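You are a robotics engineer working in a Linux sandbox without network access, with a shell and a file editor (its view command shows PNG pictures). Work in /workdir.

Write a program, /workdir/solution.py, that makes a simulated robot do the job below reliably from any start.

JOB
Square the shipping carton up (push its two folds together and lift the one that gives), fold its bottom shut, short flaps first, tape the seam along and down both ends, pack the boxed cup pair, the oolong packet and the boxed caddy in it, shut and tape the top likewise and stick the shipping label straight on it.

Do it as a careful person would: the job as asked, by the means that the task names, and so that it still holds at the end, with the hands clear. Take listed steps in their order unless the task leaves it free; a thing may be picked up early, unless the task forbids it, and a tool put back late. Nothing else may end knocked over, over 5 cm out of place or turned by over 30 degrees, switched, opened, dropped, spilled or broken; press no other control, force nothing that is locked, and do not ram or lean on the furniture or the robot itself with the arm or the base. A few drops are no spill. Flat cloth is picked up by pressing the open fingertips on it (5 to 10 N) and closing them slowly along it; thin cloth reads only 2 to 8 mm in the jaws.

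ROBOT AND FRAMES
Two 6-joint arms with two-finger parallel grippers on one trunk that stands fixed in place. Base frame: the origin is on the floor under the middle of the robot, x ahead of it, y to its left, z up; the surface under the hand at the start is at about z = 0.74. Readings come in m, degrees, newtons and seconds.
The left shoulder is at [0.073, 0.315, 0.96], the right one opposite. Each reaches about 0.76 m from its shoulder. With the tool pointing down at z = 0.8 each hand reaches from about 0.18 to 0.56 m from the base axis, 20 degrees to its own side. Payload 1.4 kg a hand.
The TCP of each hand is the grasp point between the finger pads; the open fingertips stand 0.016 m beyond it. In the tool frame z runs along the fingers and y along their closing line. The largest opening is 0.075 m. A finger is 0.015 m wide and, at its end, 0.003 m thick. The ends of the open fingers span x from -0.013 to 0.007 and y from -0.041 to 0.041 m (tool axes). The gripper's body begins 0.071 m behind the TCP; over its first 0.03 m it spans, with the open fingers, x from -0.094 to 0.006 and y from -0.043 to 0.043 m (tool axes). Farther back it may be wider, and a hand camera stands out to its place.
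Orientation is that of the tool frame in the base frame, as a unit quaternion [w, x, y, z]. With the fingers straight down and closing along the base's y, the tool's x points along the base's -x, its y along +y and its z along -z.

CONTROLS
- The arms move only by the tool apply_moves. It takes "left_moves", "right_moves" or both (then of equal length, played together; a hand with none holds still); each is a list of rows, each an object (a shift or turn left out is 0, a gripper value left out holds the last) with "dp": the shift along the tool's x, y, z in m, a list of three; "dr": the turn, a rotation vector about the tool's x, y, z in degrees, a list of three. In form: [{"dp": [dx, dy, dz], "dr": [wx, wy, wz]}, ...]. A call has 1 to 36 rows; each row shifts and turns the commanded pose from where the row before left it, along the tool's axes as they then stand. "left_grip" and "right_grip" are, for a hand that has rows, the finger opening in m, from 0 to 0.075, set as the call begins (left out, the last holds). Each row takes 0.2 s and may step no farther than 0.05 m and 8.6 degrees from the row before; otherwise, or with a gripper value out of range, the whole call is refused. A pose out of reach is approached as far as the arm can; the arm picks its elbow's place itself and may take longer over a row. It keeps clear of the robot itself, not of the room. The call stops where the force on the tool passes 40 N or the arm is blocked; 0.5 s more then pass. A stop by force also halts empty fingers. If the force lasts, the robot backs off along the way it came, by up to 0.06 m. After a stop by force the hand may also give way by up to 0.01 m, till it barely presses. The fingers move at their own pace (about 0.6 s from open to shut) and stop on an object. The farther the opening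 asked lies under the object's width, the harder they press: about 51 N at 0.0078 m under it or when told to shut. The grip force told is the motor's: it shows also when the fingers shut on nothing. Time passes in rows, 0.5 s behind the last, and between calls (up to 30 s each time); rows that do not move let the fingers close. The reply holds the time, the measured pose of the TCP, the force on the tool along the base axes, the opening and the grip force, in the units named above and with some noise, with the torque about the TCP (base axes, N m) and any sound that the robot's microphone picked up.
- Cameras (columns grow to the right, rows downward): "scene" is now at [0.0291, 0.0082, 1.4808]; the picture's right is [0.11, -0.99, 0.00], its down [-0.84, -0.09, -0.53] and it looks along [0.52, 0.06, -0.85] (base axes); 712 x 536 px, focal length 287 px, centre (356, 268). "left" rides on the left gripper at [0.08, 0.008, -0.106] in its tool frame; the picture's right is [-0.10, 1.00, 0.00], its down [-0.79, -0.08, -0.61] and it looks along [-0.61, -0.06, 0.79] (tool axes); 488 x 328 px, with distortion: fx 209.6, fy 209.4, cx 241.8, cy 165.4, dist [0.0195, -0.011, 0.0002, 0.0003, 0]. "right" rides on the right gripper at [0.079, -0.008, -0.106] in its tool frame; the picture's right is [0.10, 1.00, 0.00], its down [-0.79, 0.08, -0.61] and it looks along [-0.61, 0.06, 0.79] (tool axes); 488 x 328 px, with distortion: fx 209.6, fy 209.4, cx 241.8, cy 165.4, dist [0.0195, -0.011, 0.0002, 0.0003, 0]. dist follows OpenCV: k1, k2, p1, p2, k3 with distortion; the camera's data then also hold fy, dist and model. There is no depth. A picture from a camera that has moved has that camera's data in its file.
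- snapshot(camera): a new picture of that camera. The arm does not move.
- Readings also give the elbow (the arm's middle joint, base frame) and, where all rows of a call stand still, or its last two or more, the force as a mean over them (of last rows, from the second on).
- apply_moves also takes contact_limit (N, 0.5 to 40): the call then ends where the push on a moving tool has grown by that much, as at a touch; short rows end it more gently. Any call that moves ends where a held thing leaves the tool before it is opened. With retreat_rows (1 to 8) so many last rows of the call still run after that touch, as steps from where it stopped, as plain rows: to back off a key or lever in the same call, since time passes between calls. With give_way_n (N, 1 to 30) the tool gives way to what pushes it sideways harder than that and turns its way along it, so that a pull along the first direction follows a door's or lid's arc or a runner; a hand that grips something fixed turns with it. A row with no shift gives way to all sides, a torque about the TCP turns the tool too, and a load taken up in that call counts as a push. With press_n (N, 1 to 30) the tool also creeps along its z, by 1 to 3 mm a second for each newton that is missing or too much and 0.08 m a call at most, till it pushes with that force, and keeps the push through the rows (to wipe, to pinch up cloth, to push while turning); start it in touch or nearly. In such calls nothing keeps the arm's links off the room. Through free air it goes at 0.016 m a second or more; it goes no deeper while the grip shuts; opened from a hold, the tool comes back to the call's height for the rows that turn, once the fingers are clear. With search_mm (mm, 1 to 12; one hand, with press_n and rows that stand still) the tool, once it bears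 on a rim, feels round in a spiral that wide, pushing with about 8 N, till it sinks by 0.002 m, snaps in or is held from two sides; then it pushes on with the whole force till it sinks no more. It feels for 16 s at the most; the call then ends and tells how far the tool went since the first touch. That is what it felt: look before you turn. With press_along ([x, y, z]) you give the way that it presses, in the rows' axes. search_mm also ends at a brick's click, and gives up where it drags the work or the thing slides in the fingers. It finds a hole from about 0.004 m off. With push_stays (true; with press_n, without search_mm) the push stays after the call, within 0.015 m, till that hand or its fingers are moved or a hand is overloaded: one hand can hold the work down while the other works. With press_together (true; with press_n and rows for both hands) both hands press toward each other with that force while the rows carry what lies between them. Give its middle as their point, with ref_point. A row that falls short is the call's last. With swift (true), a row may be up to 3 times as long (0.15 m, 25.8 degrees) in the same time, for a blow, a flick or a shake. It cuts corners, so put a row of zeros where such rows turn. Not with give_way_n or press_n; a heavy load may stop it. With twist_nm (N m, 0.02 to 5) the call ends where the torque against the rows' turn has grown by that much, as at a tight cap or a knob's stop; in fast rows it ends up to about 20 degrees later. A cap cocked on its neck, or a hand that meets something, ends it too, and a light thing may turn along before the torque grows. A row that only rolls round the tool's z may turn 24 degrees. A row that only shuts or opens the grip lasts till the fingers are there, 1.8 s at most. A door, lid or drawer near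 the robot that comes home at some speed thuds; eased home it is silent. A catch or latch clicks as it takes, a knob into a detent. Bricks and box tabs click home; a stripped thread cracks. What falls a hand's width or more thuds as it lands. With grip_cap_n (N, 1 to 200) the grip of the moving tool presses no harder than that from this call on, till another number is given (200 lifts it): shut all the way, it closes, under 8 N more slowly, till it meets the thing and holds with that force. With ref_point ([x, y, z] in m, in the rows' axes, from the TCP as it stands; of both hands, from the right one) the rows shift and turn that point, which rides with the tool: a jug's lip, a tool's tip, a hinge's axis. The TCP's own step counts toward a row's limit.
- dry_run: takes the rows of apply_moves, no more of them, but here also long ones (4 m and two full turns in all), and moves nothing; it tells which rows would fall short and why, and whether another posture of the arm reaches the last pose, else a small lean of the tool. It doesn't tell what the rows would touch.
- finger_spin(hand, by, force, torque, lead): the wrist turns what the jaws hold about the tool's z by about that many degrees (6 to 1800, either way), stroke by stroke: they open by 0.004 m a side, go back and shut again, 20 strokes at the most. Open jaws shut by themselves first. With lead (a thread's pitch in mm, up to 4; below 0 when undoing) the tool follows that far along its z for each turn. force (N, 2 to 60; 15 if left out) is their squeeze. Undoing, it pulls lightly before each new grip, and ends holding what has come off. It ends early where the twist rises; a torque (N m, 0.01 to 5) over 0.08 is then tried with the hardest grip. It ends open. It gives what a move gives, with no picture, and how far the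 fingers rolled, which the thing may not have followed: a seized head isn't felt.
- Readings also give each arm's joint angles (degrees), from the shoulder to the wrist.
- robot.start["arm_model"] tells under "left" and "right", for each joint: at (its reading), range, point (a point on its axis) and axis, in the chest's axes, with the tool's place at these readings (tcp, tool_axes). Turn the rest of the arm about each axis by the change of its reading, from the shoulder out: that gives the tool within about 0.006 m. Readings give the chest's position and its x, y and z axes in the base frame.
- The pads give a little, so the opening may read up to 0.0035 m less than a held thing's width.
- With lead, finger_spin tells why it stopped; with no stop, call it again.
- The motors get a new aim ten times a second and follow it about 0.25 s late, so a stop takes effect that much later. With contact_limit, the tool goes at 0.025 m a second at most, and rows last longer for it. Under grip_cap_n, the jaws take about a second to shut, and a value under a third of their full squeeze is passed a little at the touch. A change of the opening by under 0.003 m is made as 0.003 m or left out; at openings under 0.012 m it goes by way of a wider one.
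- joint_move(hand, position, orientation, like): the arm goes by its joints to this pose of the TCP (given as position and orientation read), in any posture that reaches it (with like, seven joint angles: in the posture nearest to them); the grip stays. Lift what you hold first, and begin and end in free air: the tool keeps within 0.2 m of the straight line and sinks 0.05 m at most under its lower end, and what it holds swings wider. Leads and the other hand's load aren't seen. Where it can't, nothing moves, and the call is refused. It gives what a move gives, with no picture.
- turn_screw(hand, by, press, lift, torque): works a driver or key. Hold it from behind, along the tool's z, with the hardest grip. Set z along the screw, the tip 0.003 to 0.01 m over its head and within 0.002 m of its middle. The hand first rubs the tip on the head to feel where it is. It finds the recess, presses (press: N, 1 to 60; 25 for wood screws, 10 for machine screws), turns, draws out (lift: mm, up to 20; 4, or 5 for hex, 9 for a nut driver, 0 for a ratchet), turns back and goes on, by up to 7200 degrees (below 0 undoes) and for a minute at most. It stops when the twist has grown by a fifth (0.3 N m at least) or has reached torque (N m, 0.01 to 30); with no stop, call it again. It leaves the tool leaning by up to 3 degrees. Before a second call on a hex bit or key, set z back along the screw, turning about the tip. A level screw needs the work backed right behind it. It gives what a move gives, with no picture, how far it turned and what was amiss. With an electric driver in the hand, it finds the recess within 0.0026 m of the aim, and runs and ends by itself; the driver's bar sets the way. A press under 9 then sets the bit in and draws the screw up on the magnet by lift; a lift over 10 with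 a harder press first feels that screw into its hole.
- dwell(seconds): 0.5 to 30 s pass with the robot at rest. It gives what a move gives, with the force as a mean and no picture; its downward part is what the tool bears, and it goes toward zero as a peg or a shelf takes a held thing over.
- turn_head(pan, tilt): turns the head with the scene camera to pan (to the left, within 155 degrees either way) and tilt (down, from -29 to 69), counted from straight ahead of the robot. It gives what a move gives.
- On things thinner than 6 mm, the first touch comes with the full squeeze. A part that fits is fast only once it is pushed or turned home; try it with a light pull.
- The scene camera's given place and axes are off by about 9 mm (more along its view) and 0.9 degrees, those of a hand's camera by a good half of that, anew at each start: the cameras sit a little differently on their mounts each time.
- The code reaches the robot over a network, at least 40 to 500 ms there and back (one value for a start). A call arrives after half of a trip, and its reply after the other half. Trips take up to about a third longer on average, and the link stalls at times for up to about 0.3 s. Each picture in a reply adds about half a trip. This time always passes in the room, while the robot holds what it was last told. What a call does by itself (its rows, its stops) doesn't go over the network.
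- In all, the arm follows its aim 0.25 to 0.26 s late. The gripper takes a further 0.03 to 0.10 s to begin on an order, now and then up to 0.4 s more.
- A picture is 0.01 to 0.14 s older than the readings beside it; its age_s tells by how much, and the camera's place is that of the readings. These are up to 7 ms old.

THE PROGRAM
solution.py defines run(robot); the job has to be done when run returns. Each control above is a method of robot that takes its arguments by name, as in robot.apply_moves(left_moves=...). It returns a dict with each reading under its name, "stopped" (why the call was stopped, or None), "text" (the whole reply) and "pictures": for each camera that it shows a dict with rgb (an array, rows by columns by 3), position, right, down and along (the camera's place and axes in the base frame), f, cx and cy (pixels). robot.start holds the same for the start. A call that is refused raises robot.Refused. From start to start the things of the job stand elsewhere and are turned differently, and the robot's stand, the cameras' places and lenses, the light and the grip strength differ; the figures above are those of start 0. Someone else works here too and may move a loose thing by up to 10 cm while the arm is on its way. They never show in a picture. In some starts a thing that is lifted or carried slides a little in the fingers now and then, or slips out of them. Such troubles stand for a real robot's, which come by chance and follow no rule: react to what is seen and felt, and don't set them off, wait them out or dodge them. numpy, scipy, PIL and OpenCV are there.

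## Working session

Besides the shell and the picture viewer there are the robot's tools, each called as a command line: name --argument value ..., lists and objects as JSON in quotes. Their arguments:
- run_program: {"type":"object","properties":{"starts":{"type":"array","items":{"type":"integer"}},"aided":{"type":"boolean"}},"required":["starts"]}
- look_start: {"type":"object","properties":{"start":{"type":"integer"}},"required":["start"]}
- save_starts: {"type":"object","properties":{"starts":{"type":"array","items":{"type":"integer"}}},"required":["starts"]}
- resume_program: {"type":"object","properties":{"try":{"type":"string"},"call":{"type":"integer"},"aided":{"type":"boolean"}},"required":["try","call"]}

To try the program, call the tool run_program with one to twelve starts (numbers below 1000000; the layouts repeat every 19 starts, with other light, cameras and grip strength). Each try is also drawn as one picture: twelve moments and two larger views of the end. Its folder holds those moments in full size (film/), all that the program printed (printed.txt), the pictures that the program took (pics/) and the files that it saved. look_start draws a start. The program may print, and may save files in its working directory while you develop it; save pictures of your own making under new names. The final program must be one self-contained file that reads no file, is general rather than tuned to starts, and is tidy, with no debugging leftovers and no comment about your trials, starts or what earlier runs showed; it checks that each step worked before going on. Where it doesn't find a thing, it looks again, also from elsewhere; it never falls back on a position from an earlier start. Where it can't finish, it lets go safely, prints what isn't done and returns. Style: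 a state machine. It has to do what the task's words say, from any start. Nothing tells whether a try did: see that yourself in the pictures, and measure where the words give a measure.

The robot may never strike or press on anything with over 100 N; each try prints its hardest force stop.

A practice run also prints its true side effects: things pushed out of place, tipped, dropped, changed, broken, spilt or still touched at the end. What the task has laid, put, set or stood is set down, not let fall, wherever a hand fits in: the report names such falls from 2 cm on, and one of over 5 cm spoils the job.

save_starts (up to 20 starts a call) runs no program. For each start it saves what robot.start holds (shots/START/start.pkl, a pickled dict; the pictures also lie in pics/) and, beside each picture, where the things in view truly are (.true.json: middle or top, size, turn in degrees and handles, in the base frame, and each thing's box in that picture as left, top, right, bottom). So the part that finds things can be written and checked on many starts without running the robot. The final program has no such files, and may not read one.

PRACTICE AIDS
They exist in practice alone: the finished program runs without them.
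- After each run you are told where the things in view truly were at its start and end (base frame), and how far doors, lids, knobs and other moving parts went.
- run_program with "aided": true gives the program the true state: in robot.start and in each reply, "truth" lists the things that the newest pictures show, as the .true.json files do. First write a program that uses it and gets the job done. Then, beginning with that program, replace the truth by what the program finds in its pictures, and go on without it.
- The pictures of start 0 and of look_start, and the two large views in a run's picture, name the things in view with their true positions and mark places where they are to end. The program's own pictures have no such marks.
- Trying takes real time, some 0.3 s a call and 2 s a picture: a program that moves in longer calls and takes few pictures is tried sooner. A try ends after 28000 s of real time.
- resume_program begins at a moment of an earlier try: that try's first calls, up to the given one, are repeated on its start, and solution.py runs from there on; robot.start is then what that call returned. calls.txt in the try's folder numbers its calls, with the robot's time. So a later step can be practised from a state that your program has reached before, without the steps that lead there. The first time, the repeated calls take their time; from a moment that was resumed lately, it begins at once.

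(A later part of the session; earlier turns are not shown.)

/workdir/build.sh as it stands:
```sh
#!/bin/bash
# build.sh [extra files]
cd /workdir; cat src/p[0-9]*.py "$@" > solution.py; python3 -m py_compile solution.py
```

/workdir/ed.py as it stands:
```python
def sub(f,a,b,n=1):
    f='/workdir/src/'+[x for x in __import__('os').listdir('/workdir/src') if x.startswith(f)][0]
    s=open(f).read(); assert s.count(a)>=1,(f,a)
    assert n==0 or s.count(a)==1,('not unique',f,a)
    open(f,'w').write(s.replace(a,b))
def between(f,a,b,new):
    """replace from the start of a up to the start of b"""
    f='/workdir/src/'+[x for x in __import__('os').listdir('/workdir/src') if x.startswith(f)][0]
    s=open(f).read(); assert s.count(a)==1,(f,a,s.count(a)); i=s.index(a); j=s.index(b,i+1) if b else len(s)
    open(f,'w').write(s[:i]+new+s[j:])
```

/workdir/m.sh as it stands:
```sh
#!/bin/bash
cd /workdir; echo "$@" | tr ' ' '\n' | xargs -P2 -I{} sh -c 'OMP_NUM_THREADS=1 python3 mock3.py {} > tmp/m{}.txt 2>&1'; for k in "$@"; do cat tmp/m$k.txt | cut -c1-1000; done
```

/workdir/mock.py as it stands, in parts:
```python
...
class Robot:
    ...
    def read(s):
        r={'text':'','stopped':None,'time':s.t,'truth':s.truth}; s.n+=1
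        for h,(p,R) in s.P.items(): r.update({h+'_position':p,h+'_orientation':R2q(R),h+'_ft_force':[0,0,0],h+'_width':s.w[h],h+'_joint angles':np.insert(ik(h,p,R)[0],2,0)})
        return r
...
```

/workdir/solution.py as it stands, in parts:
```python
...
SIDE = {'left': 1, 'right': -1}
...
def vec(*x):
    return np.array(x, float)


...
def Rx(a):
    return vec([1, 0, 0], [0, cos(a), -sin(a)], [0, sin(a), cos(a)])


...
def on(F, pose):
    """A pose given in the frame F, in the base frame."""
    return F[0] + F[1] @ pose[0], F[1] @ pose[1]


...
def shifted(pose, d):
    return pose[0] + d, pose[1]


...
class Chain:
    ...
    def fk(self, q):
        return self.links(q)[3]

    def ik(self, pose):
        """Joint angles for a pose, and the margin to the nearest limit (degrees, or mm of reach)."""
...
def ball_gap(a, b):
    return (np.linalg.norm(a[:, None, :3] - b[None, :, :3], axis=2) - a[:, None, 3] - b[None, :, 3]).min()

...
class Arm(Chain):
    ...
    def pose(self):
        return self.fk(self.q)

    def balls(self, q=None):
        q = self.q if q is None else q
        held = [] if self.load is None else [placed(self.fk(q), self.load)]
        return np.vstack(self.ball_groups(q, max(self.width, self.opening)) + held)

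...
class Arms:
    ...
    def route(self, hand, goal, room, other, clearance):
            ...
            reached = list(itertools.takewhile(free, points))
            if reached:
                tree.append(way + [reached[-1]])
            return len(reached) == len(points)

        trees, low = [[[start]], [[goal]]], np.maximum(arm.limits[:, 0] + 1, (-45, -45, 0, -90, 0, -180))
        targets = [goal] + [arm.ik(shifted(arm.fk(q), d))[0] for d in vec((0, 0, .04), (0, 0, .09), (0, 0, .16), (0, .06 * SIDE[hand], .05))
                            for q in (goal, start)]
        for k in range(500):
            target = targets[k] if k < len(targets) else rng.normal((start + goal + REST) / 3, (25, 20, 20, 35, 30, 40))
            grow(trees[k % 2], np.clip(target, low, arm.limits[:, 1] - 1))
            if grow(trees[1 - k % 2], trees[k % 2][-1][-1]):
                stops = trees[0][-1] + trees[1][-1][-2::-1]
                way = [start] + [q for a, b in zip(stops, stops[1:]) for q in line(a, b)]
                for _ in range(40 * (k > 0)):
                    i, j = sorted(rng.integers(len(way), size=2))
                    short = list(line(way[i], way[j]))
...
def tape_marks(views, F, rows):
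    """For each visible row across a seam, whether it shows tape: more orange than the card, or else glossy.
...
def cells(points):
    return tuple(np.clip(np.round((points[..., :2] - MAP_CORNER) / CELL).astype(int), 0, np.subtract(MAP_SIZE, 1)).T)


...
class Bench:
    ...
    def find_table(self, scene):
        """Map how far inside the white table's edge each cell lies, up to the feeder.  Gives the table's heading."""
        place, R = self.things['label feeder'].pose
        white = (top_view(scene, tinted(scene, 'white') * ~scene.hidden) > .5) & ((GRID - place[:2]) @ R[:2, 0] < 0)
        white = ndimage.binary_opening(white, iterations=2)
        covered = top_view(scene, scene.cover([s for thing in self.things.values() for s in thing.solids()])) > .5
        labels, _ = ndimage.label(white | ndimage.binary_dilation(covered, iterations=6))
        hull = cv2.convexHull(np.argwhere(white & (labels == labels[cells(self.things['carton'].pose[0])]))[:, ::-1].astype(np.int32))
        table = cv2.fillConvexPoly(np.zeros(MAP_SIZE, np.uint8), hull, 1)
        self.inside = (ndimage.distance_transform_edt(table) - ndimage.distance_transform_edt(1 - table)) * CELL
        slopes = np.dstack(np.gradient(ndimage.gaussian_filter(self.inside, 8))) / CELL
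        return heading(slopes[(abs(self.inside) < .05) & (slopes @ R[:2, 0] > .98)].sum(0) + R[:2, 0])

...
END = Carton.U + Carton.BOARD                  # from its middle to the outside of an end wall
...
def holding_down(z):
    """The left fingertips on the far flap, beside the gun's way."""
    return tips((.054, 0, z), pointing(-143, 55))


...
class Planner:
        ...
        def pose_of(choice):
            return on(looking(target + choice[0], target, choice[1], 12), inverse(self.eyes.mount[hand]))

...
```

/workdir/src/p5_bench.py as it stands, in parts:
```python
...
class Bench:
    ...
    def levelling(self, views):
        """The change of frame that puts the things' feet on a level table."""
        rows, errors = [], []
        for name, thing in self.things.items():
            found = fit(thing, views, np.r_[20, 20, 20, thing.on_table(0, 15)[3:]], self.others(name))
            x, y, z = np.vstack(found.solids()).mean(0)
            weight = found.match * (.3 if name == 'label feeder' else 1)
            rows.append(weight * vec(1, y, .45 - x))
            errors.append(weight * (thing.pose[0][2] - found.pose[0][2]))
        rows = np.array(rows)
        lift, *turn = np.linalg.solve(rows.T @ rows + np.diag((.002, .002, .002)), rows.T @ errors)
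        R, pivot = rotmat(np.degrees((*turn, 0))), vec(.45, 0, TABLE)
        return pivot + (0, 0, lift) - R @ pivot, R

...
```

```bash
cd /workdir; python3 - <<'EOF'
import re,ast,collections
s=open('solution.py').read(); t=ast.parse(s)
names=collections.Counter(re.findall(r'[A-Za-z_]\w*',s))
for n in ast.walk(t):
    if isinstance(n,(ast.FunctionDef,ast.ClassDef)) and names[n.name]<2: print('unused def',n.name)
    if isinstance(n,ast.Name) and isinstance(n.ctx,ast.Store) and names[n.id]<2 and n.id!='_': print('unused name',n.id,n.lineno)
    if isinstance(n,ast.Attribute) and isinstance(n.ctx,ast.Store) and names[n.attr]<2: print('unused attr',n.attr,n.lineno)
    if isinstance(n,(ast.Import,ast.ImportFrom)):
        for a in n.names:
            if names[(a.asname or a.name).split('.')[0]]<2: print('unused import',a.name)
    if isinstance(n,ast.FunctionDef):
        src=ast.get_source_segment(s,n); c=collections.Counter(re.findall(r'[A-Za-z_]\w*',src))
        for a in n.args.args+n.args.kwonlyargs:
            if c[a.arg]<2 and a.arg!='self': print('unused arg',n.name,a.arg)
        for m in ast.walk(n):
            if isinstance(m,ast.Name) and isinstance(m.ctx,ast.Store) and c[m.id]<2 and m.id!='_': print('unused local',n.name,m.id)
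print(len(s.split('\n')),max(map(len,s.split('\n'))),sum(len(l)>130 for l in s.split('\n')))
print(re.findall(r'.*(?:open\(|start \d|layout|trial|debug|TODO|earlier|truth).*',s))
EOF
```

```text
unused def __add__
unused def __getitem__
unused local levelling z
2808 140 6
['                self.raise_walls(self.pop_open(), 60)', '    def pop_open(self):']
```

```bash
cd /workdir; sed -i 's/x, y, z = np.vstack(found.solids()).mean(0)/x, y, _ = np.vstack(found.solids()).mean(0)/' src/p5*; ./build.sh; awk 'length>130 {print FILENAME": "FNR": "$0}' src/p[0-9]*
```

```text
src/p2_arms.py: 246:         targets = [goal] + [arm.ik(shifted(arm.fk(q), d))[0] for d in vec((0, 0, .04), (0, 0, .09), (0, 0, .16), (0, .06 * SIDE[hand], .05))
src/p5_bench.py: 84:         hull = cv2.convexHull(np.argwhere(white & (labels == labels[cells(self.things['carton'].pose[0])]))[:, ::-1].astype(np.int32))
src/p7_plan.py: 219:                 yield ball_gap(*[self.arms[k].balls(self.arms[k].ik(p)[0]) for k, p in ((h, pose), (hand, pose_of(choice)))]) / .03
src/p9_job.py: 280:         arms.move(second, *[shifted(arms[second].aim, deck[1] @ (.005, SIDE[second] * y, z)) for y, z in ((.002, .035), (.07, .07))])
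src/p9_job.py: 409:         arms.move('left', (arms['left'].aim[0] + deck[1] @ (.05, 0, 0), on(deck, holding_down(0))[1]), on(deck, holding_down(.03)),
src/p9_job.py: 445:                 marks[f'the {h} end'] = tape_marks(views, on(deck, (vec(0, s * END, 0), Rx(-90 * s))), s * np.arange(.004, .03, .003))
```

```bash
cd /workdir; cat > tmp/e.py <<'EOF'
from ed import *
between('p2',"        targets = [goal] + [arm.ik(shifted(","        for k in range(500):","""        detours = vec((0, 0, .04), (0, 0, .09), (0, 0, .16), (0, .06 * SIDE[hand], .05))
        targets = [goal] + [arm.ik(shifted(arm.fk(q), d))[0] for d in detours for q in (goal, start)]
""")
between('p5',"        hull = cv2.convexHull(np.argwhere(","        table = cv2.fill","""        white &= labels == labels[cells(self.things['carton'].pose[0])]
        hull = cv2.convexHull(np.argwhere(white)[:, ::-1].astype(np.int32))
""")
sub('p7',"""                yield ball_gap(*[self.arms[k].balls(self.arms[k].ik(p)[0]) for k, p in ((h, pose), (hand, pose_of(choice)))]) / .03
""","""                both = (self.arms[h], pose), (self.arms[hand], pose_of(choice))
                yield ball_gap(*[arm.balls(arm.ik(p)[0]) for arm, p in both]) / .03
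""")
sub('p9',"""deck[1] @ (.005, SIDE[second] * y, z)) for y, z in ((.002, .035), (.07, .07))])""","""deck[1] @ (.005, SIDE[second] * y, z))
                            for y, z in ((.002, .035), (.07, .07))])""")
sub('p9',"""on(deck, holding_down(0))[1]), on(deck, holding_down(.03)),
                  step=.025, grip=0)""","""on(deck, holding_down(0))[1]),
                  on(deck, holding_down(.03)), step=.025, grip=0)""")
sub('p9',"""                marks[f'the {h} end'] = tape_marks(views, on(deck, (vec(0, s * END, 0), Rx(-90 * s))), s * np.arange(.004, .03, .003))
""","""                wall = on(deck, (vec(0, s * END, 0), Rx(-90 * s)))
                marks[f'the {h} end'] = tape_marks(views, wall, s * np.arange(.004, .03, .003))
""")
EOF
PYTHONPATH=. python3 tmp/e.py; ./build.sh; ./m.sh 4 10 | cut -c1-60,300-; mkdir -p keep; cp solution.py keep/v1.py; tail -3 solution.py; md5sum solution.py
```

```text
4 [gun 44,-41,-50] [air] [ket] > sq(44,10,8)1.0 <l(42,17,8)1calls 26s label/peel_lab/r/room:-1
10 [gun 42,-45,-50] [air] [ket] > [ket] sq(47,7,0)1.2 [ket] k/approach/l/room:-2 pack/close_in/l/room:-2 pack/roll/l/room:-2 label/peel_lab/r/room:-1

def run(robot):
    Job(robot).run()
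c1f436974673fa4a4fe4a7734b6a4a4c  solution.py
```

run_program --starts '[1000,1001,1002,1003,1004,1005,1006,1007,1008,1009,1010,1011]'

```text
start 1000: the program ran to its end; ended at 1657 s after 954 calls; force stops 0; side effects: none; picture: runs/102_start1000/film.png
truly, at the start (base frame, m): shipping carton middle [0.335, -0.025, 0.742], turned -90.0 degrees; boxed cup pair middle [0.235, 0.18, 0.759], turned -90.0 degrees; shipping carton inside top [0.293, -0.025, 0.813], turned -90.0 degrees; oolong packet middle [0.317, 0.211, 0.757], turned 65.0 degrees; boxed caddy middle [0.458, 0.201, 0.76], turned -139.0 degrees; shipping label middle [0.528, -0.435, 0.815], turned -90.0 degrees; shipping carton back wall middle [0.335, -0.165, 0.751], turned to 178.0 degrees (shut 90.0, open 0.0); shipping carton back bottom flap middle [0.251, -0.165, 0.751], turned to 0.0 degrees (shut 90.0, open 0.0); shipping carton back top flap middle [0.419, -0.165, 0.751], turned to 0.0 degrees (shut 90.0, open 0.0); shipping carton left wall middle [0.335, 0.005, 0.748], turned to 2.0 degrees (shut 90.0, open 0.0); shipping carton front bottom flap middle [0.251, -0.025, 0.742], turned to 0.0 degrees (shut 90.0, open 0.0); shipping carton left bottom flap middle [0.255, 0.005, 0.748], turned to 0.0 degrees (shut 90.0, open 0.0); shipping carton front top flap middle [0.419, -0.025, 0.742], turned to 0.0 degrees (shut 90.0, open 0.0); shipping carton left top flap middle [0.415, 0.005, 0.748], turned to 0.0 degrees (shut 90.0, open 0.0); carton leaflet middle [0.575, -0.045, 0.886], turned -90.0 degrees; millstone bowl middle [0.375, 0.424, 0.771], turned -30.0 degrees
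truly, at the end (base frame, m): shipping carton middle [0.436, -0.112, 0.79], turned -86.0 degrees; shipping label middle [0.323, -0.121, 0.841], turned 6.0 degrees; millstone lid middle [0.245, 0.41, 0.752], turned 90.0 degrees; infuser basket middle [0.235, 0.5, 0.758], turned 90.0 degrees; red tape gun middle [0.33, -0.388, 0.769], turned -2.0 degrees; crank handle middle [0.235, 0.579, 0.77], turned 90.0 degrees; millstone bowl middle [0.375, 0.424, 0.771], turned -30.0 degrees; shipping carton right top flap middle [0.368, -0.186, 0.834], turned to 89.8 degrees (shut 90.0, open 0.0); tasting cup middle [0.22, -0.6, 0.754], turned 90.0 degrees; shipping carton right wall middle [0.372, -0.221, 0.79], turned to 87.5 degrees (shut 90.0, open 0.0); tasting cup middle [0.14, -0.6, 0.754], turned 90.0 degrees; tasting cup middle [0.3, -0.6, 0.754], turned 90.0 degrees; parts holder middle [0.235, 0.625, 0.757], turned -90.0 degrees; shipping carton back top flap middle [0.329, -0.126, 0.838], turned to 90.1 degrees (shut 90.0, open 0.0); shipping carton back wall middle [0.293, -0.128, 0.79], turned to 92.5 degrees (shut 90.0, open 0.0); brewer base middle [0.365, 0.605, 0.749], turned -90.0 degrees
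truly, parts that move: shipping carton back wall turns from 90 (shut) to 0 (open) degrees: 178 at the start, 45 to 178 on the way, 92.5 at the end; shipping carton back bottom flap turns from 90 (shut) to 0 (open) degrees: 0 at the start, -0.1 to 90.3 on the way, 90 at the end; shipping carton back top flap turns from 90 (shut) to 0 (open) degrees: 0 at the start, 0 to 90.4 on the way, 90.1 at the end; shipping carton left wall turns from 90 (shut) to 0 (open) degrees: 2 at the start, 2 to 135 on the way, 87.5 at the end; shipping carton front bottom flap turns from 90 (shut) to 0 (open) degrees: 0 at the start, 0 to 90.3 on the way, 90 at the end; shipping carton left bottom flap turns from 90 (shut) to 0 (open) degrees: 0 at the start, 0 to 106 on the way, 89.7 at the end; shipping carton front top flap turns from 90 (shut) to 0 (open) degrees: 0 at the start, -6.5 to 90.3 on the way, 90.1 at the end; shipping carton left top flap turns from 90 (shut) to 0 (open) degrees: 0 at the start, 0 to 101.4 on the way, 89.8 at the end
squaring the carton: the oolong packet is not in the hand
squaring the carton: there is no room to set the boxed cup pair down
squaring the carton: there is no room for this work
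squaring the carton: what the left hand held has slipped out
the carton is packed, taped and labelled

start 1001: the program ran to its end; ended at 1566 s after 787 calls; force stops 0; side effects: none; picture: runs/102_start1001/film.png
truly, at the start (base frame, m): shipping carton middle [0.314, 0.033, 0.742], turned -90.0 degrees; boxed cup pair middle [0.307, 0.403, 0.759], turned -68.0 degrees; shipping carton inside top [0.272, 0.033, 0.813], turned -90.0 degrees; oolong packet middle [0.216, 0.206, 0.757], turned -74.0 degrees; boxed caddy middle [0.419, 0.283, 0.76], turned 53.0 degrees; shipping label middle [0.537, -0.267, 0.815], turned -90.0 degrees; shipping carton back bottom flap middle [0.23, -0.107, 0.751], turned to 0.0 degrees (shut 90.0, open 0.0); shipping carton back wall middle [0.313, -0.107, 0.751], turned to 178.0 degrees (shut 90.0, open 0.0); shipping carton front bottom flap middle [0.23, 0.033, 0.742], turned to 0.0 degrees (shut 90.0, open 0.0); shipping carton left bottom flap middle [0.234, 0.063, 0.748], turned to 0.0 degrees (shut 90.0, open 0.0); shipping carton left wall middle [0.314, 0.063, 0.748], turned to 2.0 degrees (shut 90.0, open 0.0); shipping carton back top flap middle [0.397, -0.107, 0.751], turned to 0.0 degrees (shut 90.0, open 0.0); shipping carton front top flap middle [0.398, 0.033, 0.742], turned to 0.0 degrees (shut 90.0, open 0.0); shipping carton left top flap middle [0.394, 0.063, 0.748], turned to 0.0 degrees (shut 90.0, open 0.0); carton leaflet middle [0.559, 0.095, 0.886], turned -88.0 degrees; red tape gun middle [0.323, -0.274, 0.769], turned 2.0 degrees
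truly, at the end (base frame, m): shipping carton middle [0.429, -0.054, 0.79], turned -86.0 degrees; shipping label middle [0.316, -0.06, 0.84], turned 5.0 degrees; millstone lid middle [0.245, 0.51, 0.752], turned 90.0 degrees; tasting cup middle [0.14, -0.5, 0.754], turned 90.0 degrees; tasting cup middle [0.22, -0.5, 0.754], turned 90.0 degrees; tasting cup middle [0.3, -0.5, 0.754], turned 90.0 degrees; infuser basket middle [0.235, 0.6, 0.758], turned 90.0 degrees; millstone bowl middle [0.375, 0.524, 0.771], turned -30.0 degrees; tasting cup middle [0.14, -0.58, 0.754], turned 90.0 degrees; tasting cup middle [0.22, -0.58, 0.754], turned 90.0 degrees; red tape gun middle [0.326, -0.273, 0.769], turned 2.0 degrees; tasting cup middle [0.3, -0.58, 0.754], turned 90.0 degrees; crank handle middle [0.235, 0.679, 0.77], turned 90.0 degrees; little teapot middle [0.389, -0.543, 0.765], turned -82.0 degrees; shipping carton right wall middle [0.364, -0.161, 0.79], turned to 89.9 degrees (shut 90.0, open 0.0); shipping carton right top flap middle [0.362, -0.125, 0.834], turned to 89.8 degrees (shut 90.0, open 0.0)
truly, parts that move: shipping carton back bottom flap turns from 90 (shut) to 0 (open) degrees: 0 at the start, 0 to 90.3 on the way, 90 at the end; shipping carton back wall turns from 90 (shut) to 0 (open) degrees: 178 at the start, 45 to 178 on the way, 90.1 at the end; shipping carton front bottom flap turns from 90 (shut) to 0 (open) degrees: 0 at the start, 0 to 90.3 on the way, 90 at the end; shipping carton left bottom flap turns from 90 (shut) to 0 (open) degrees: 0 at the start, 0 to 105.1 on the way, 89.6 at the end; shipping carton left wall turns from 90 (shut) to 0 (open) degrees: 2 at the start, 2 to 135 on the way, 89.9 at the end; shipping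 carton back top flap turns from 90 (shut) to 0 (open) degrees: 0 at the start, 0 to 90.3 on the way, 90.1 at the end; shipping carton front top flap turns from 90 (shut) to 0 (open) degrees: 0 at the start, -5.2 to 90.3 on the way, 90.1 at the end; shipping carton left top flap turns from 90 (shut) to 0 (open) degrees: 0 at the start, 0 to 101.3 on the way, 89.8 at the end
squaring the carton: the oolong packet is not where it was
the carton is packed, taped and labelled

start 1002: the program ran to its end; ended at 1423 s after 792 calls; force stops 0; side effects: none; picture: runs/102_start1002/film.png
truly, at the start (base frame, m): shipping carton middle [0.324, 0.212, 0.742], turned -60.0 degrees; boxed cup pair middle [0.287, 0.46, 0.759], turned -79.0 degrees; shipping carton inside top [0.287, 0.191, 0.813], turned -60.0 degrees; oolong packet middle [0.381, 0.47, 0.757], turned 79.0 degrees; boxed caddy middle [0.541, 0.418, 0.76], turned 18.0 degrees; shipping label middle [0.577, -0.243, 0.815], turned -89.0 degrees; shipping carton back bottom flap middle [0.321, 0.049, 0.751], turned to 0.0 degrees (shut 90.0, open 0.0); shipping carton back wall middle [0.394, 0.091, 0.751], turned to 178.0 degrees (shut 90.0, open 0.0); shipping carton front bottom flap middle [0.251, 0.17, 0.742], turned to 0.0 degrees (shut 90.0, open 0.0); shipping carton left bottom flap middle [0.239, 0.198, 0.748], turned to 0.0 degrees (shut 90.0, open 0.0); shipping carton left wall middle [0.309, 0.238, 0.748], turned to 2.0 degrees (shut 90.0, open 0.0); red tape gun middle [0.379, -0.19, 0.769], turned 0.0 degrees; shipping carton left top flap middle [0.378, 0.278, 0.748], turned to 0.0 degrees (shut 90.0, open 0.0); shipping carton back top flap middle [0.466,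 0.133, 0.751], turned to 0.0 degrees (shut 90.0, open 0.0); shipping carton front top flap middle [0.396, 0.254, 0.742], turned to 0.0 degrees (shut 90.0, open 0.0); carton leaflet middle [0.611, 0.135, 0.886], turned -86.0 degrees
truly, at the end (base frame, m): shipping carton middle [0.477, 0.042, 0.79], turned -85.0 degrees; shipping label middle [0.367, 0.035, 0.84], turned 5.0 degrees; tasting cup middle [0.19, -0.4, 0.754], turned 90.0 degrees; tasting cup middle [0.27, -0.4, 0.754], turned 90.0 degrees; tasting cup middle [0.19, -0.48, 0.754], turned 90.0 degrees; tasting cup middle [0.27, -0.48, 0.754], turned 90.0 degrees; tasting cup middle [0.35, -0.4, 0.754], turned 90.0 degrees; tasting cup middle [0.35, -0.48, 0.754], turned 90.0 degrees; millstone lid middle [0.295, 0.61, 0.752], turned 90.0 degrees; little teapot middle [0.439, -0.444, 0.765], turned -82.0 degrees; millstone bowl middle [0.425, 0.624, 0.771], turned -30.0 degrees; shipping carton left wall middle [0.396, 0.138, 0.79], turned to 90.0 degrees (shut 90.0, open 0.0); red tape gun middle [0.38, -0.188, 0.769], turned 0.0 degrees; little teapot lid middle [0.445, -0.56, 0.754], turned 90.0 degrees; infuser basket middle [0.285, 0.7, 0.758], turned 90.0 degrees; shipping carton left top flap middle [0.4, 0.102, 0.834], turned to 89.8 degrees (shut 90.0, open 0.0)
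truly, parts that move: shipping carton back bottom flap turns from 90 (shut) to 0 (open) degrees: 0 at the start, 0 to 90.3 on the way, 90 at the end; shipping carton back wall turns from 90 (shut) to 0 (open) degrees: 178 at the start, 45 to 178 on the way, 90 at the end; shipping carton front bottom flap turns from 90 (shut) to 0 (open) degrees: 0 at the start, 0 to 90.3 on the way, 90 at the end; shipping carton left bottom flap turns from 90 (shut) to 0 (open) degrees: 0 at the start, 0 to 105.5 on the way, 89.7 at the end; shipping carton left wall turns from 90 (shut) to 0 (open) degrees: 2 at the start, 2 to 135 on the way, 90 at the end; shipping carton left top flap turns from 90 (shut) to 0 (open) degrees: 0 at the start, 0 to 101.3 on the way, 89.8 at the end; shipping carton back top flap turns from 90 (shut) to 0 (open) degrees: 0 at the start, 0 to 90.4 on the way, 90.1 at the end; shipping carton front top flap turns from 90 (shut) to 0 (open) degrees: 0 at the start, -5.8 to 90.3 on the way, 90.1 at the end
the carton is packed, taped and labelled

start 1003: the program ran to its end; ended at 1928 s after 1021 calls; force stops 0; side effects: none; picture: runs/102_start1003/film.png
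truly, at the start (base frame, m): shipping carton middle [0.402, 0.172, 0.742], turned -78.0 degrees; boxed cup pair middle [0.343, 0.381, 0.759], turned 157.0 degrees; shipping carton inside top [0.361, 0.163, 0.813], turned -78.0 degrees; oolong packet middle [0.322, 0.499, 0.757], turned -164.0 degrees; boxed caddy middle [0.521, 0.469, 0.76], turned -132.0 degrees; shipping label middle [0.633, -0.228, 0.815], turned -89.0 degrees; shipping carton back bottom flap middle [0.35, 0.017, 0.751], turned to 0.0 degrees (shut 90.0, open 0.0); shipping carton front bottom flap middle [0.32, 0.154, 0.742], turned to 0.0 degrees (shut 90.0, open 0.0); shipping carton back wall middle [0.432, 0.035, 0.751], turned to 178.0 degrees (shut 90.0, open 0.0); shipping carton left bottom flap middle [0.317, 0.184, 0.748], turned to 0.0 degrees (shut 90.0, open 0.0); shipping carton left wall middle [0.395, 0.201, 0.748], turned to 2.0 degrees (shut 90.0, open 0.0); millstone lid middle [0.345, 0.61, 0.752], turned 90.0 degrees; shipping carton back top flap middle [0.513, 0.053, 0.751], turned to 0.0 degrees (shut 90.0, open 0.0); red tape gun middle [0.427, -0.182, 0.769], turned 2.0 degrees; infuser basket middle [0.335, 0.7, 0.758], turned 90.0 degrees; shipping carton front top flap middle [0.484, 0.19, 0.742], turned to 0.0 degrees (shut 90.0, open 0.0)
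truly, at the end (base frame, m): shipping carton middle [0.507, 0.032, 0.79], turned -85.0 degrees; shipping label middle [0.39, 0.025, 0.84], turned 6.0 degrees; tasting cup middle [0.24, -0.4, 0.754], turned 90.0 degrees; tasting cup middle [0.24, -0.48, 0.754], turned 90.0 degrees; tasting cup middle [0.32, -0.4, 0.754], turned 90.0 degrees; tasting cup middle [0.32, -0.48, 0.754], turned 90.0 degrees; tasting cup middle [0.4, -0.4, 0.754], turned 90.0 degrees; tasting cup middle [0.4, -0.48, 0.754], turned 90.0 degrees; millstone lid middle [0.345, 0.61, 0.752], turned 90.0 degrees; little teapot middle [0.489, -0.444, 0.765], turned -82.0 degrees; red tape gun middle [0.425, -0.183, 0.769], turned 2.0 degrees; millstone bowl middle [0.475, 0.624, 0.771], turned -30.0 degrees; shipping carton left wall middle [0.426, 0.127, 0.79], turned to 90.0 degrees (shut 90.0, open 0.0); lined presentation box middle [0.33, -0.7, 0.759], turned -90.0 degrees; little teapot lid middle [0.495, -0.56, 0.754], turned 90.0 degrees; shipping carton left top flap middle [0.43, 0.092, 0.834], turned to 89.8 degrees (shut 90.0, open 0.0)
truly, parts that move: shipping carton back bottom flap turns from 90 (shut) to 0 (open) degrees: 0 at the start, -1.1 to 90.3 on the way, 90 at the end; shipping carton front bottom flap turns from 90 (shut) to 0 (open) degrees: 0 at the start, 0 to 90.3 on the way, 90 at the end; shipping carton back wall turns from 90 (shut) to 0 (open) degrees: 178 at the start, 45 to 178 on the way, 90 at the end; shipping carton left bottom flap turns from 90 (shut) to 0 (open) degrees: 0 at the start, 0 to 105.3 on the way, 89.7 at the end; shipping carton left wall turns from 90 (shut) to 0 (open) degrees: 2 at the start, 2 to 135 on the way, 90 at the end; shipping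 carton back top flap turns from 90 (shut) to 0 (open) degrees: 0 at the start, 0 to 90.4 on the way, 90.1 at the end; shipping carton front top flap turns from 90 (shut) to 0 (open) degrees: 0 at the start, -6.3 to 90.3 on the way, 90.1 at the end; shipping carton left top flap turns from 90 (shut) to 0 (open) degrees: 0 at the start, 0 to 101.3 on the way, 89.8 at the end
squaring the carton: the carton has not opened
squaring the carton: the boxed cup pair is not where it was
folding the bottom: the carton stands too near to the oolong packet
taping the bottom: the oolong packet is not where it was
the carton is packed, taped and labelled

start 1004: the program ran to its end; ended at 1688 s after 899 calls; force stops 0; side effects: none; picture: runs/102_start1004/film.png
truly, at the start (base frame, m): shipping carton middle [0.313, 0.048, 0.742], turned -106.0 degrees; boxed cup pair middle [0.254, 0.289, 0.759], turned 83.0 degrees; shipping carton inside top [0.273, 0.06, 0.813], turned -106.0 degrees; oolong packet middle [0.356, 0.345, 0.757], turned 108.0 degrees; boxed caddy middle [0.407, 0.223, 0.76], turned -2.0 degrees; shipping label middle [0.532, -0.317, 0.815], turned -94.0 degrees; shipping carton back wall middle [0.275, -0.087, 0.751], turned to 178.0 degrees (shut 90.0, open 0.0); shipping carton back bottom flap middle [0.195, -0.064, 0.751], turned to 0.0 degrees (shut 90.0, open 0.0); shipping carton back top flap middle [0.356, -0.109, 0.751], turned to 0.0 degrees (shut 90.0, open 0.0); shipping carton front bottom flap middle [0.233, 0.071, 0.742], turned to 0.0 degrees (shut 90.0, open 0.0); shipping carton left wall middle [0.322, 0.077, 0.748], turned to 2.0 degrees (shut 90.0, open 0.0); shipping carton left bottom flap middle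 [0.245, 0.099, 0.748], turned to 0.0 degrees (shut 90.0, open 0.0); carton leaflet middle [0.551, 0.13, 0.886], turned -86.0 degrees; shipping carton front top flap middle [0.394, 0.025, 0.742], turned to 0.0 degrees (shut 90.0, open 0.0); shipping carton left top flap middle [0.398, 0.055, 0.748], turned to 0.0 degrees (shut 90.0, open 0.0); millstone bowl middle [0.375, 0.524, 0.771], turned -30.0 degrees
truly, at the end (base frame, m): shipping carton middle [0.422, -0.088, 0.79], turned -85.0 degrees; shipping label middle [0.313, -0.09, 0.84], turned 5.0 degrees; tasting cup middle [0.22, -0.5, 0.754], turned 90.0 degrees; tasting cup middle [0.14, -0.5, 0.754], turned 90.0 degrees; millstone lid middle [0.245, 0.51, 0.752], turned 90.0 degrees; tasting cup middle [0.3, -0.5, 0.754], turned 90.0 degrees; red tape gun middle [0.336, -0.297, 0.769], turned -2.0 degrees; tasting cup middle [0.22, -0.58, 0.754], turned 90.0 degrees; tasting cup middle [0.14, -0.58, 0.754], turned 90.0 degrees; millstone bowl middle [0.375, 0.524, 0.771], turned -30.0 degrees; infuser basket middle [0.235, 0.6, 0.758], turned 90.0 degrees; tasting cup middle [0.3, -0.58, 0.754], turned 90.0 degrees; little teapot middle [0.389, -0.544, 0.765], turned -82.0 degrees; shipping carton right wall middle [0.358, -0.196, 0.79], turned to 89.9 degrees (shut 90.0, open 0.0); shipping carton right top flap middle [0.356, -0.16, 0.834], turned to 89.8 degrees (shut 90.0, open 0.0); crank handle middle [0.235, 0.679, 0.77], turned 90.0 degrees
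truly, parts that move: shipping carton back wall turns from 90 (shut) to 0 (open) degrees: 178 at the start, 45 to 178 on the way, 90.1 at the end; shipping carton back bottom flap turns from 90 (shut) to 0 (open) degrees: 0 at the start, -1 to 90.3 on the way, 90 at the end; shipping carton back top flap turns from 90 (shut) to 0 (open) degrees: 0 at the start, -7.7 to 90.3 on the way, 90.1 at the end; shipping carton front bottom flap turns from 90 (shut) to 0 (open) degrees: 0 at the start, 0 to 90.4 on the way, 90 at the end; shipping carton left wall turns from 90 (shut) to 0 (open) degrees: 2 at the start, 2 to 135 on the way, 89.9 at the end; shipping carton left bottom flap turns from 90 (shut) to 0 (open) degrees: 0 at the start, 0 to 105.8 on the way, 89.7 at the end; shipping carton front top flap turns from 90 (shut) to 0 (open) degrees: 0 at the start, -10.7 to 90.3 on the way, 90.1 at the end; shipping carton left top flap turns from 90 (shut) to 0 (open) degrees: 0 at the start, 0 to 101.4 on the way, 89.8 at the end
the carton is packed, taped and labelled

start 1005: the program ran to its end; ended at 1592 s after 892 calls; force stops 0; side effects: none; picture: runs/102_start1005/film.png
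truly, at the start (base frame, m): shipping carton middle [0.385, 0.075, 0.742], turned -90.0 degrees; boxed cup pair middle [0.258, 0.332, 0.759], turned 117.0 degrees; shipping carton inside top [0.343, 0.075, 0.813], turned -90.0 degrees; oolong packet middle [0.493, 0.249, 0.757], turned 159.0 degrees; boxed caddy middle [0.468, 0.356, 0.76], turned -118.0 degrees; shipping label middle [0.578, -0.335, 0.815], turned -90.0 degrees; shipping carton back bottom flap middle [0.301, -0.065, 0.751], turned to 0.0 degrees (shut 90.0, open 0.0); shipping carton front bottom flap middle [0.301, 0.075, 0.742], turned to 0.0 degrees (shut 90.0, open 0.0); shipping carton back wall middle [0.385, -0.065, 0.751], turned to 178.0 degrees (shut 90.0, open 0.0); shipping carton left bottom flap middle [0.305, 0.105, 0.748], turned to 0.0 degrees (shut 90.0, open 0.0); shipping carton left wall middle [0.385, 0.105, 0.748], turned to 2.0 degrees (shut 90.0, open 0.0); millstone lid middle [0.295, 0.51, 0.752], turned 90.0 degrees; millstone bowl middle [0.425, 0.524, 0.771], turned -30.0 degrees; shipping carton left top flap middle [0.465, 0.105, 0.748], turned to 0.0 degrees (shut 90.0, open 0.0); shipping carton back top flap middle [0.469, -0.065, 0.751], turned to 0.0 degrees (shut 90.0, open 0.0); shipping carton front top flap middle [0.469, 0.075, 0.742], turned to 0.0 degrees (shut 90.0, open 0.0)
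truly, at the end (base frame, m): shipping carton middle [0.474, -0.079, 0.79], turned -87.0 degrees; shipping label middle [0.366, -0.081, 0.84], turned 3.0 degrees; tasting cup middle [0.19, -0.5, 0.754], turned 90.0 degrees; tasting cup middle [0.27, -0.5, 0.754], turned 90.0 degrees; millstone lid middle [0.295, 0.51, 0.752], turned 90.0 degrees; tasting cup middle [0.35, -0.5, 0.754], turned 90.0 degrees; tasting cup middle [0.19, -0.58, 0.754], turned 90.0 degrees; tasting cup middle [0.27, -0.58, 0.754], turned 90.0 degrees; infuser basket middle [0.285, 0.6, 0.758], turned 90.0 degrees; red tape gun middle [0.382, -0.292, 0.769], turned 1.0 degrees; millstone bowl middle [0.425, 0.524, 0.771], turned -30.0 degrees; tasting cup middle [0.35, -0.58, 0.754], turned 90.0 degrees; little teapot middle [0.439, -0.544, 0.765], turned -82.0 degrees; shipping carton right wall middle [0.408, -0.185, 0.79], turned to 89.9 degrees (shut 90.0, open 0.0); shipping carton right top flap middle [0.406, -0.149, 0.834], turned to 89.8 degrees (shut 90.0, open 0.0); shipping carton back top flap middle [0.366, -0.085, 0.838], turned to 90.2 degrees (shut 90.0, open 0.0)
truly, parts that move: shipping carton back bottom flap turns from 90 (shut) to 0 (open) degrees: 0 at the start, 0 to 90.3 on the way, 90 at the end; shipping carton front bottom flap turns from 90 (shut) to 0 (open) degrees: 0 at the start, 0 to 90.3 on the way, 90 at the end; shipping carton back wall turns from 90 (shut) to 0 (open) degrees: 178 at the start, 45 to 178 on the way, 90.1 at the end; shipping carton left bottom flap turns from 90 (shut) to 0 (open) degrees: 0 at the start, -0.1 to 106.2 on the way, 89.7 at the end; shipping carton left wall turns from 90 (shut) to 0 (open) degrees: 2 at the start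, 2 to 135 on the way, 89.9 at the end; shipping carton left top flap turns from 90 (shut) to 0 (open) degrees: 0 at the start, 0 to 101.4 on the way, 89.8 at the end; shipping carton back top flap turns from 90 (shut) to 0 (open) degrees: 0 at the start, 0 to 90.3 on the way, 90.2 at the end; shipping carton front top flap turns from 90 (shut) to 0 (open) degrees: 0 at the start, -5.1 to 90.3 on the way, 90.1 at the end
squaring the carton: the carton is not square
the carton is packed, taped and labelled

start 1006: the program ran to its end; ended at 1716 s after 827 calls; force stops 0; side effects: none; picture: runs/102_start1006/film.png
truly, at the start (base frame, m): shipping carton middle [0.379, 0.051, 0.742], turned -82.0 degrees; boxed cup pair middle [0.408, 0.253, 0.759], turned -29.0 degrees; shipping carton inside top [0.337, 0.046, 0.813], turned -82.0 degrees; oolong packet middle [0.518, 0.371, 0.757], turned 176.0 degrees; boxed caddy middle [0.375, 0.407, 0.76], turned -20.0 degrees; shipping label middle [0.578, -0.335, 0.815], turned -90.0 degrees; shipping carton front bottom flap middle [0.296, 0.04, 0.742], turned to 0.0 degrees (shut 90.0, open 0.0); shipping carton left bottom flap middle [0.296, 0.071, 0.748], turned to 0.0 degrees (shut 90.0, open 0.0); shipping carton back bottom flap middle [0.314, -0.098, 0.751], turned to 0.0 degrees (shut 90.0, open 0.0); shipping carton left wall middle [0.375, 0.081, 0.748], turned to 2.0 degrees (shut 90.0, open 0.0); shipping carton back wall middle [0.398, -0.087, 0.751], turned to 178.0 degrees (shut 90.0, open 0.0); shipping carton left top flap middle [0.454, 0.092, 0.748], turned to 0.0 degrees (shut 90.0, open 0.0); shipping carton front top flap middle [0.462, 0.062, 0.742], turned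 to 0.0 degrees (shut 90.0, open 0.0); shipping carton back top flap middle [0.481, -0.076, 0.751], turned to 0.0 degrees (shut 90.0, open 0.0); millstone lid middle [0.295, 0.51, 0.752], turned 90.0 degrees; red tape gun middle [0.381, -0.252, 0.769], turned 1.0 degrees
truly, at the end (base frame, m): shipping carton middle [0.479, -0.043, 0.79], turned -85.0 degrees; shipping label middle [0.37, -0.049, 0.84], turned 3.0 degrees; tasting cup middle [0.19, -0.5, 0.754], turned 90.0 degrees; tasting cup middle [0.27, -0.5, 0.754], turned 90.0 degrees; millstone lid middle [0.295, 0.51, 0.752], turned 90.0 degrees; tasting cup middle [0.19, -0.58, 0.754], turned 90.0 degrees; tasting cup middle [0.35, -0.5, 0.754], turned 90.0 degrees; tasting cup middle [0.27, -0.58, 0.754], turned 90.0 degrees; infuser basket middle [0.285, 0.6, 0.758], turned 90.0 degrees; millstone bowl middle [0.425, 0.524, 0.771], turned -30.0 degrees; tasting cup middle [0.35, -0.58, 0.754], turned 90.0 degrees; red tape gun middle [0.385, -0.252, 0.769], turned 2.0 degrees; little teapot middle [0.439, -0.543, 0.765], turned -82.0 degrees; shipping carton right wall middle [0.416, -0.15, 0.79], turned to 89.9 degrees (shut 90.0, open 0.0); shipping carton right top flap middle [0.413, -0.115, 0.834], turned to 89.8 degrees (shut 90.0, open 0.0); parts holder middle [0.285, 0.725, 0.757], turned -90.0 degrees
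truly, parts that move: shipping carton front bottom flap turns from 90 (shut) to 0 (open) degrees: 0 at the start, 0 to 90.3 on the way, 90 at the end; shipping carton left bottom flap turns from 90 (shut) to 0 (open) degrees: 0 at the start, 0 to 105.9 on the way, 89.7 at the end; shipping carton back bottom flap turns from 90 (shut) to 0 (open) degrees: 0 at the start, -3.2 to 90.3 on the way, 90 at the end; shipping carton left wall turns from 90 (shut) to 0 (open) degrees: 2 at the start, 2 to 135 on the way, 89.9 at the end; shipping carton back wall turns from 90 (shut) to 0 (open) degrees: 178 at the start, 45 to 178 on the way, 90.1 at the end; shipping carton left top flap turns from 90 (shut) to 0 (open) degrees: 0 at the start, 0 to 101.3 on the way, 89.8 at the end; shipping carton front top flap turns from 90 (shut) to 0 (open) degrees: 0 at the start, -5.2 to 90.3 on the way, 90.1 at the end; shipping carton back top flap turns from 90 (shut) to 0 (open) degrees: 0 at the start, 0 to 90.4 on the way, 90.1 at the end
folding the bottom: the carton has slid from under the hand
the carton is packed, taped and labelled

start 1007: the program ran to its end; ended at 1635 s after 899 calls; force stops 0; side effects: none; picture: runs/102_start1007/film.png
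truly, at the start (base frame, m): shipping carton middle [0.422, 0.078, 0.742], turned -93.0 degrees; boxed cup pair middle [0.329, 0.247, 0.759], turned 157.0 degrees; shipping carton inside top [0.38, 0.08, 0.813], turned -93.0 degrees; oolong packet middle [0.51, 0.299, 0.757], turned -54.0 degrees; boxed caddy middle [0.57, 0.409, 0.76], turned 164.0 degrees; shipping label middle [0.629, -0.316, 0.815], turned -88.0 degrees; shipping carton back bottom flap middle [0.331, -0.058, 0.751], turned to 0.0 degrees (shut 90.0, open 0.0); infuser basket middle [0.335, 0.6, 0.758], turned 90.0 degrees; crank handle middle [0.335, 0.679, 0.77], turned 90.0 degrees; millstone lid middle [0.345, 0.51, 0.752], turned 90.0 degrees; shipping carton back wall middle [0.415, -0.062, 0.751], turned to 178.0 degrees (shut 90.0, open 0.0); shipping carton front bottom flap middle [0.338, 0.082, 0.742], turned to 0.0 degrees (shut 90.0, open 0.0); parts holder middle [0.335, 0.725, 0.757], turned -90.0 degrees; shipping carton left bottom flap middle [0.343, 0.112, 0.748], turned to 0.0 degrees (shut 90.0, open 0.0); shipping carton left wall middle [0.423, 0.108, 0.748], turned to 2.0 degrees (shut 90.0, open 0.0); millstone bowl middle [0.475, 0.524, 0.771], turned -30.0 degrees
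truly, at the end (base frame, m): shipping carton middle [0.507, -0.058, 0.79], turned -86.0 degrees; shipping label middle [0.403, -0.067, 0.84], turned 5.0 degrees; tasting cup middle [0.24, -0.5, 0.754], turned 90.0 degrees; tasting cup middle [0.32, -0.5, 0.754], turned 90.0 degrees; tasting cup middle [0.24, -0.58, 0.754], turned 90.0 degrees; millstone lid middle [0.345, 0.51, 0.752], turned 90.0 degrees; tasting cup middle [0.32, -0.58, 0.754], turned 90.0 degrees; tasting cup middle [0.4, -0.5, 0.754], turned 90.0 degrees; infuser basket middle [0.335, 0.6, 0.758], turned 90.0 degrees; tasting cup middle [0.4, -0.58, 0.754], turned 90.0 degrees; red tape gun middle [0.429, -0.278, 0.769], turned 4.0 degrees; millstone bowl middle [0.475, 0.524, 0.771], turned -30.0 degrees; shipping carton right wall middle [0.443, -0.165, 0.79], turned to 89.9 degrees (shut 90.0, open 0.0); little teapot middle [0.489, -0.544, 0.765], turned -82.0 degrees; shipping carton right top flap middle [0.44, -0.13, 0.834], turned to 89.8 degrees (shut 90.0, open 0.0); shipping carton back top flap middle [0.399, -0.066, 0.838], turned to 90.1 degrees (shut 90.0, open 0.0)
truly, parts that move: shipping carton back bottom flap turns from 90 (shut) to 0 (open) degrees: 0 at the start, -0.7 to 90.3 on the way, 90 at the end; shipping carton back wall turns from 90 (shut) to 0 (open) degrees: 178 at the start, 45 to 178 on the way, 90.1 at the end; shipping carton front bottom flap turns from 90 (shut) to 0 (open) degrees: 0 at the start, 0 to 90.3 on the way, 90 at the end; shipping carton left bottom flap turns from 90 (shut) to 0 (open) degrees: 0 at the start, 0 to 105.8 on the way, 89.7 at the end; shipping carton left wall turns from 90 (shut) to 0 (open) degrees: 2 at the start, 2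 to 135 on the way, 89.9 at the end; shipping carton left top flap turns from 90 (shut) to 0 (open) degrees: 0 at the start, 0 to 101.4 on the way, 89.8 at the end; shipping carton front top flap turns from 90 (shut) to 0 (open) degrees: 0 at the start, -5.2 to 90.3 on the way, 90.1 at the end; shipping carton back top flap turns from 90 (shut) to 0 (open) degrees: 0 at the start, 0 to 90.3 on the way, 90.1 at the end
folding the bottom: the carton has slid from under the hand
taping the bottom: the tape gun has slid in the fingers
the carton is packed, taped and labelled

start 1008: the program ran to its end; ended at 1548 s after 803 calls; force stops 0; side effects: none; picture: runs/102_start1008/film.png
truly, at the start (base frame, m): shipping carton middle [0.427, -0.006, 0.742], turned -76.0 degrees; boxed cup pair middle [0.467, 0.31, 0.759], turned 175.0 degrees; shipping carton inside top [0.386, -0.016, 0.813], turned -76.0 degrees; oolong packet middle [0.515, 0.208, 0.757], turned 43.0 degrees; boxed caddy middle [0.577, 0.317, 0.76], turned 152.0 degrees; shipping label middle [0.676, -0.386, 0.815], turned -90.0 degrees; shipping carton front bottom flap middle [0.346, -0.026, 0.742], turned to 0.0 degrees (shut 90.0, open 0.0); shipping carton left bottom flap middle [0.342, 0.004, 0.748], turned to 0.0 degrees (shut 90.0, open 0.0); shipping carton back bottom flap middle [0.38, -0.162, 0.751], turned to 0.0 degrees (shut 90.0, open 0.0); shipping carton left wall middle [0.42, 0.023, 0.748], turned to 2.0 degrees (shut 90.0, open 0.0); shipping carton back wall middle [0.461, -0.142, 0.751], turned to 178.0 degrees (shut 90.0, open 0.0); shipping carton left top flap middle [0.497, 0.043, 0.748], turned to 0.0 degrees (shut 90.0, open 0.0);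 millstone lid middle [0.395, 0.46, 0.752], turned 90.0 degrees; shipping carton front top flap middle [0.508, 0.014, 0.742], turned to 0.0 degrees (shut 90.0, open 0.0); shipping carton back top flap middle [0.542, -0.121, 0.751], turned to 0.0 degrees (shut 90.0, open 0.0); millstone bowl middle [0.525, 0.474, 0.771], turned -30.0 degrees
truly, at the end (base frame, m): shipping carton middle [0.49, -0.107, 0.79], turned -86.0 degrees; shipping label middle [0.38, -0.11, 0.84], turned 5.0 degrees; tasting cup middle [0.29, -0.55, 0.754], turned 90.0 degrees; millstone lid middle [0.395, 0.46, 0.752], turned 90.0 degrees; tasting cup middle [0.37, -0.55, 0.754], turned 90.0 degrees; infuser basket middle [0.385, 0.55, 0.758], turned 90.0 degrees; tasting cup middle [0.29, -0.63, 0.754], turned 90.0 degrees; shipping carton right top flap middle [0.424, -0.178, 0.834], turned to 89.8 degrees (shut 90.0, open 0.0); shipping carton right wall middle [0.426, -0.214, 0.79], turned to 90.0 degrees (shut 90.0, open 0.0); tasting cup middle [0.37, -0.63, 0.754], turned 90.0 degrees; tasting cup middle [0.45, -0.55, 0.754], turned 90.0 degrees; shipping carton back top flap middle [0.382, -0.115, 0.838], turned to 90.1 degrees (shut 90.0, open 0.0); red tape gun middle [0.481, -0.34, 0.769], turned 0.0 degrees; shipping carton back wall middle [0.347, -0.118, 0.79], turned to 90.0 degrees (shut 90.0, open 0.0); millstone bowl middle [0.526, 0.475, 0.771], turned -28.0 degrees; tasting cup middle [0.45, -0.63, 0.754], turned 90.0 degrees
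truly, parts that move: shipping carton front bottom flap turns from 90 (shut) to 0 (open) degrees: 0 at the start, 0 to 90.3 on the way, 90 at the end; shipping carton left bottom flap turns from 90 (shut) to 0 (open) degrees: 0 at the start, 0 to 106.6 on the way, 89.7 at the end; shipping carton back bottom flap turns from 90 (shut) to 0 (open) degrees: 0 at the start, 0 to 90.3 on the way, 90 at the end; shipping carton left wall turns from 90 (shut) to 0 (open) degrees: 2 at the start, 2 to 135 on the way, 90 at the end; shipping carton back wall turns from 90 (shut) to 0 (open) degrees: 178 at the start, 45 to 178 on the way, 90 at the end; shipping carton left top flap turns from 90 (shut) to 0 (open) degrees: 0 at the start, 0 to 101.4 on the way, 89.8 at the end; shipping carton front top flap turns from 90 (shut) to 0 (open) degrees: 0 at the start, -3.6 to 90.3 on the way, 90.1 at the end; shipping carton back top flap turns from 90 (shut) to 0 (open) degrees: 0 at the start, 0 to 90.4 on the way, 90.1 at the end
squaring the carton: what the left hand held has slipped out
the carton is packed, taped and labelled

start 1009: the program ran to its end; ended at 1404 s after 813 calls; force stops 0; side effects: none; picture: runs/102_start1009/film.png
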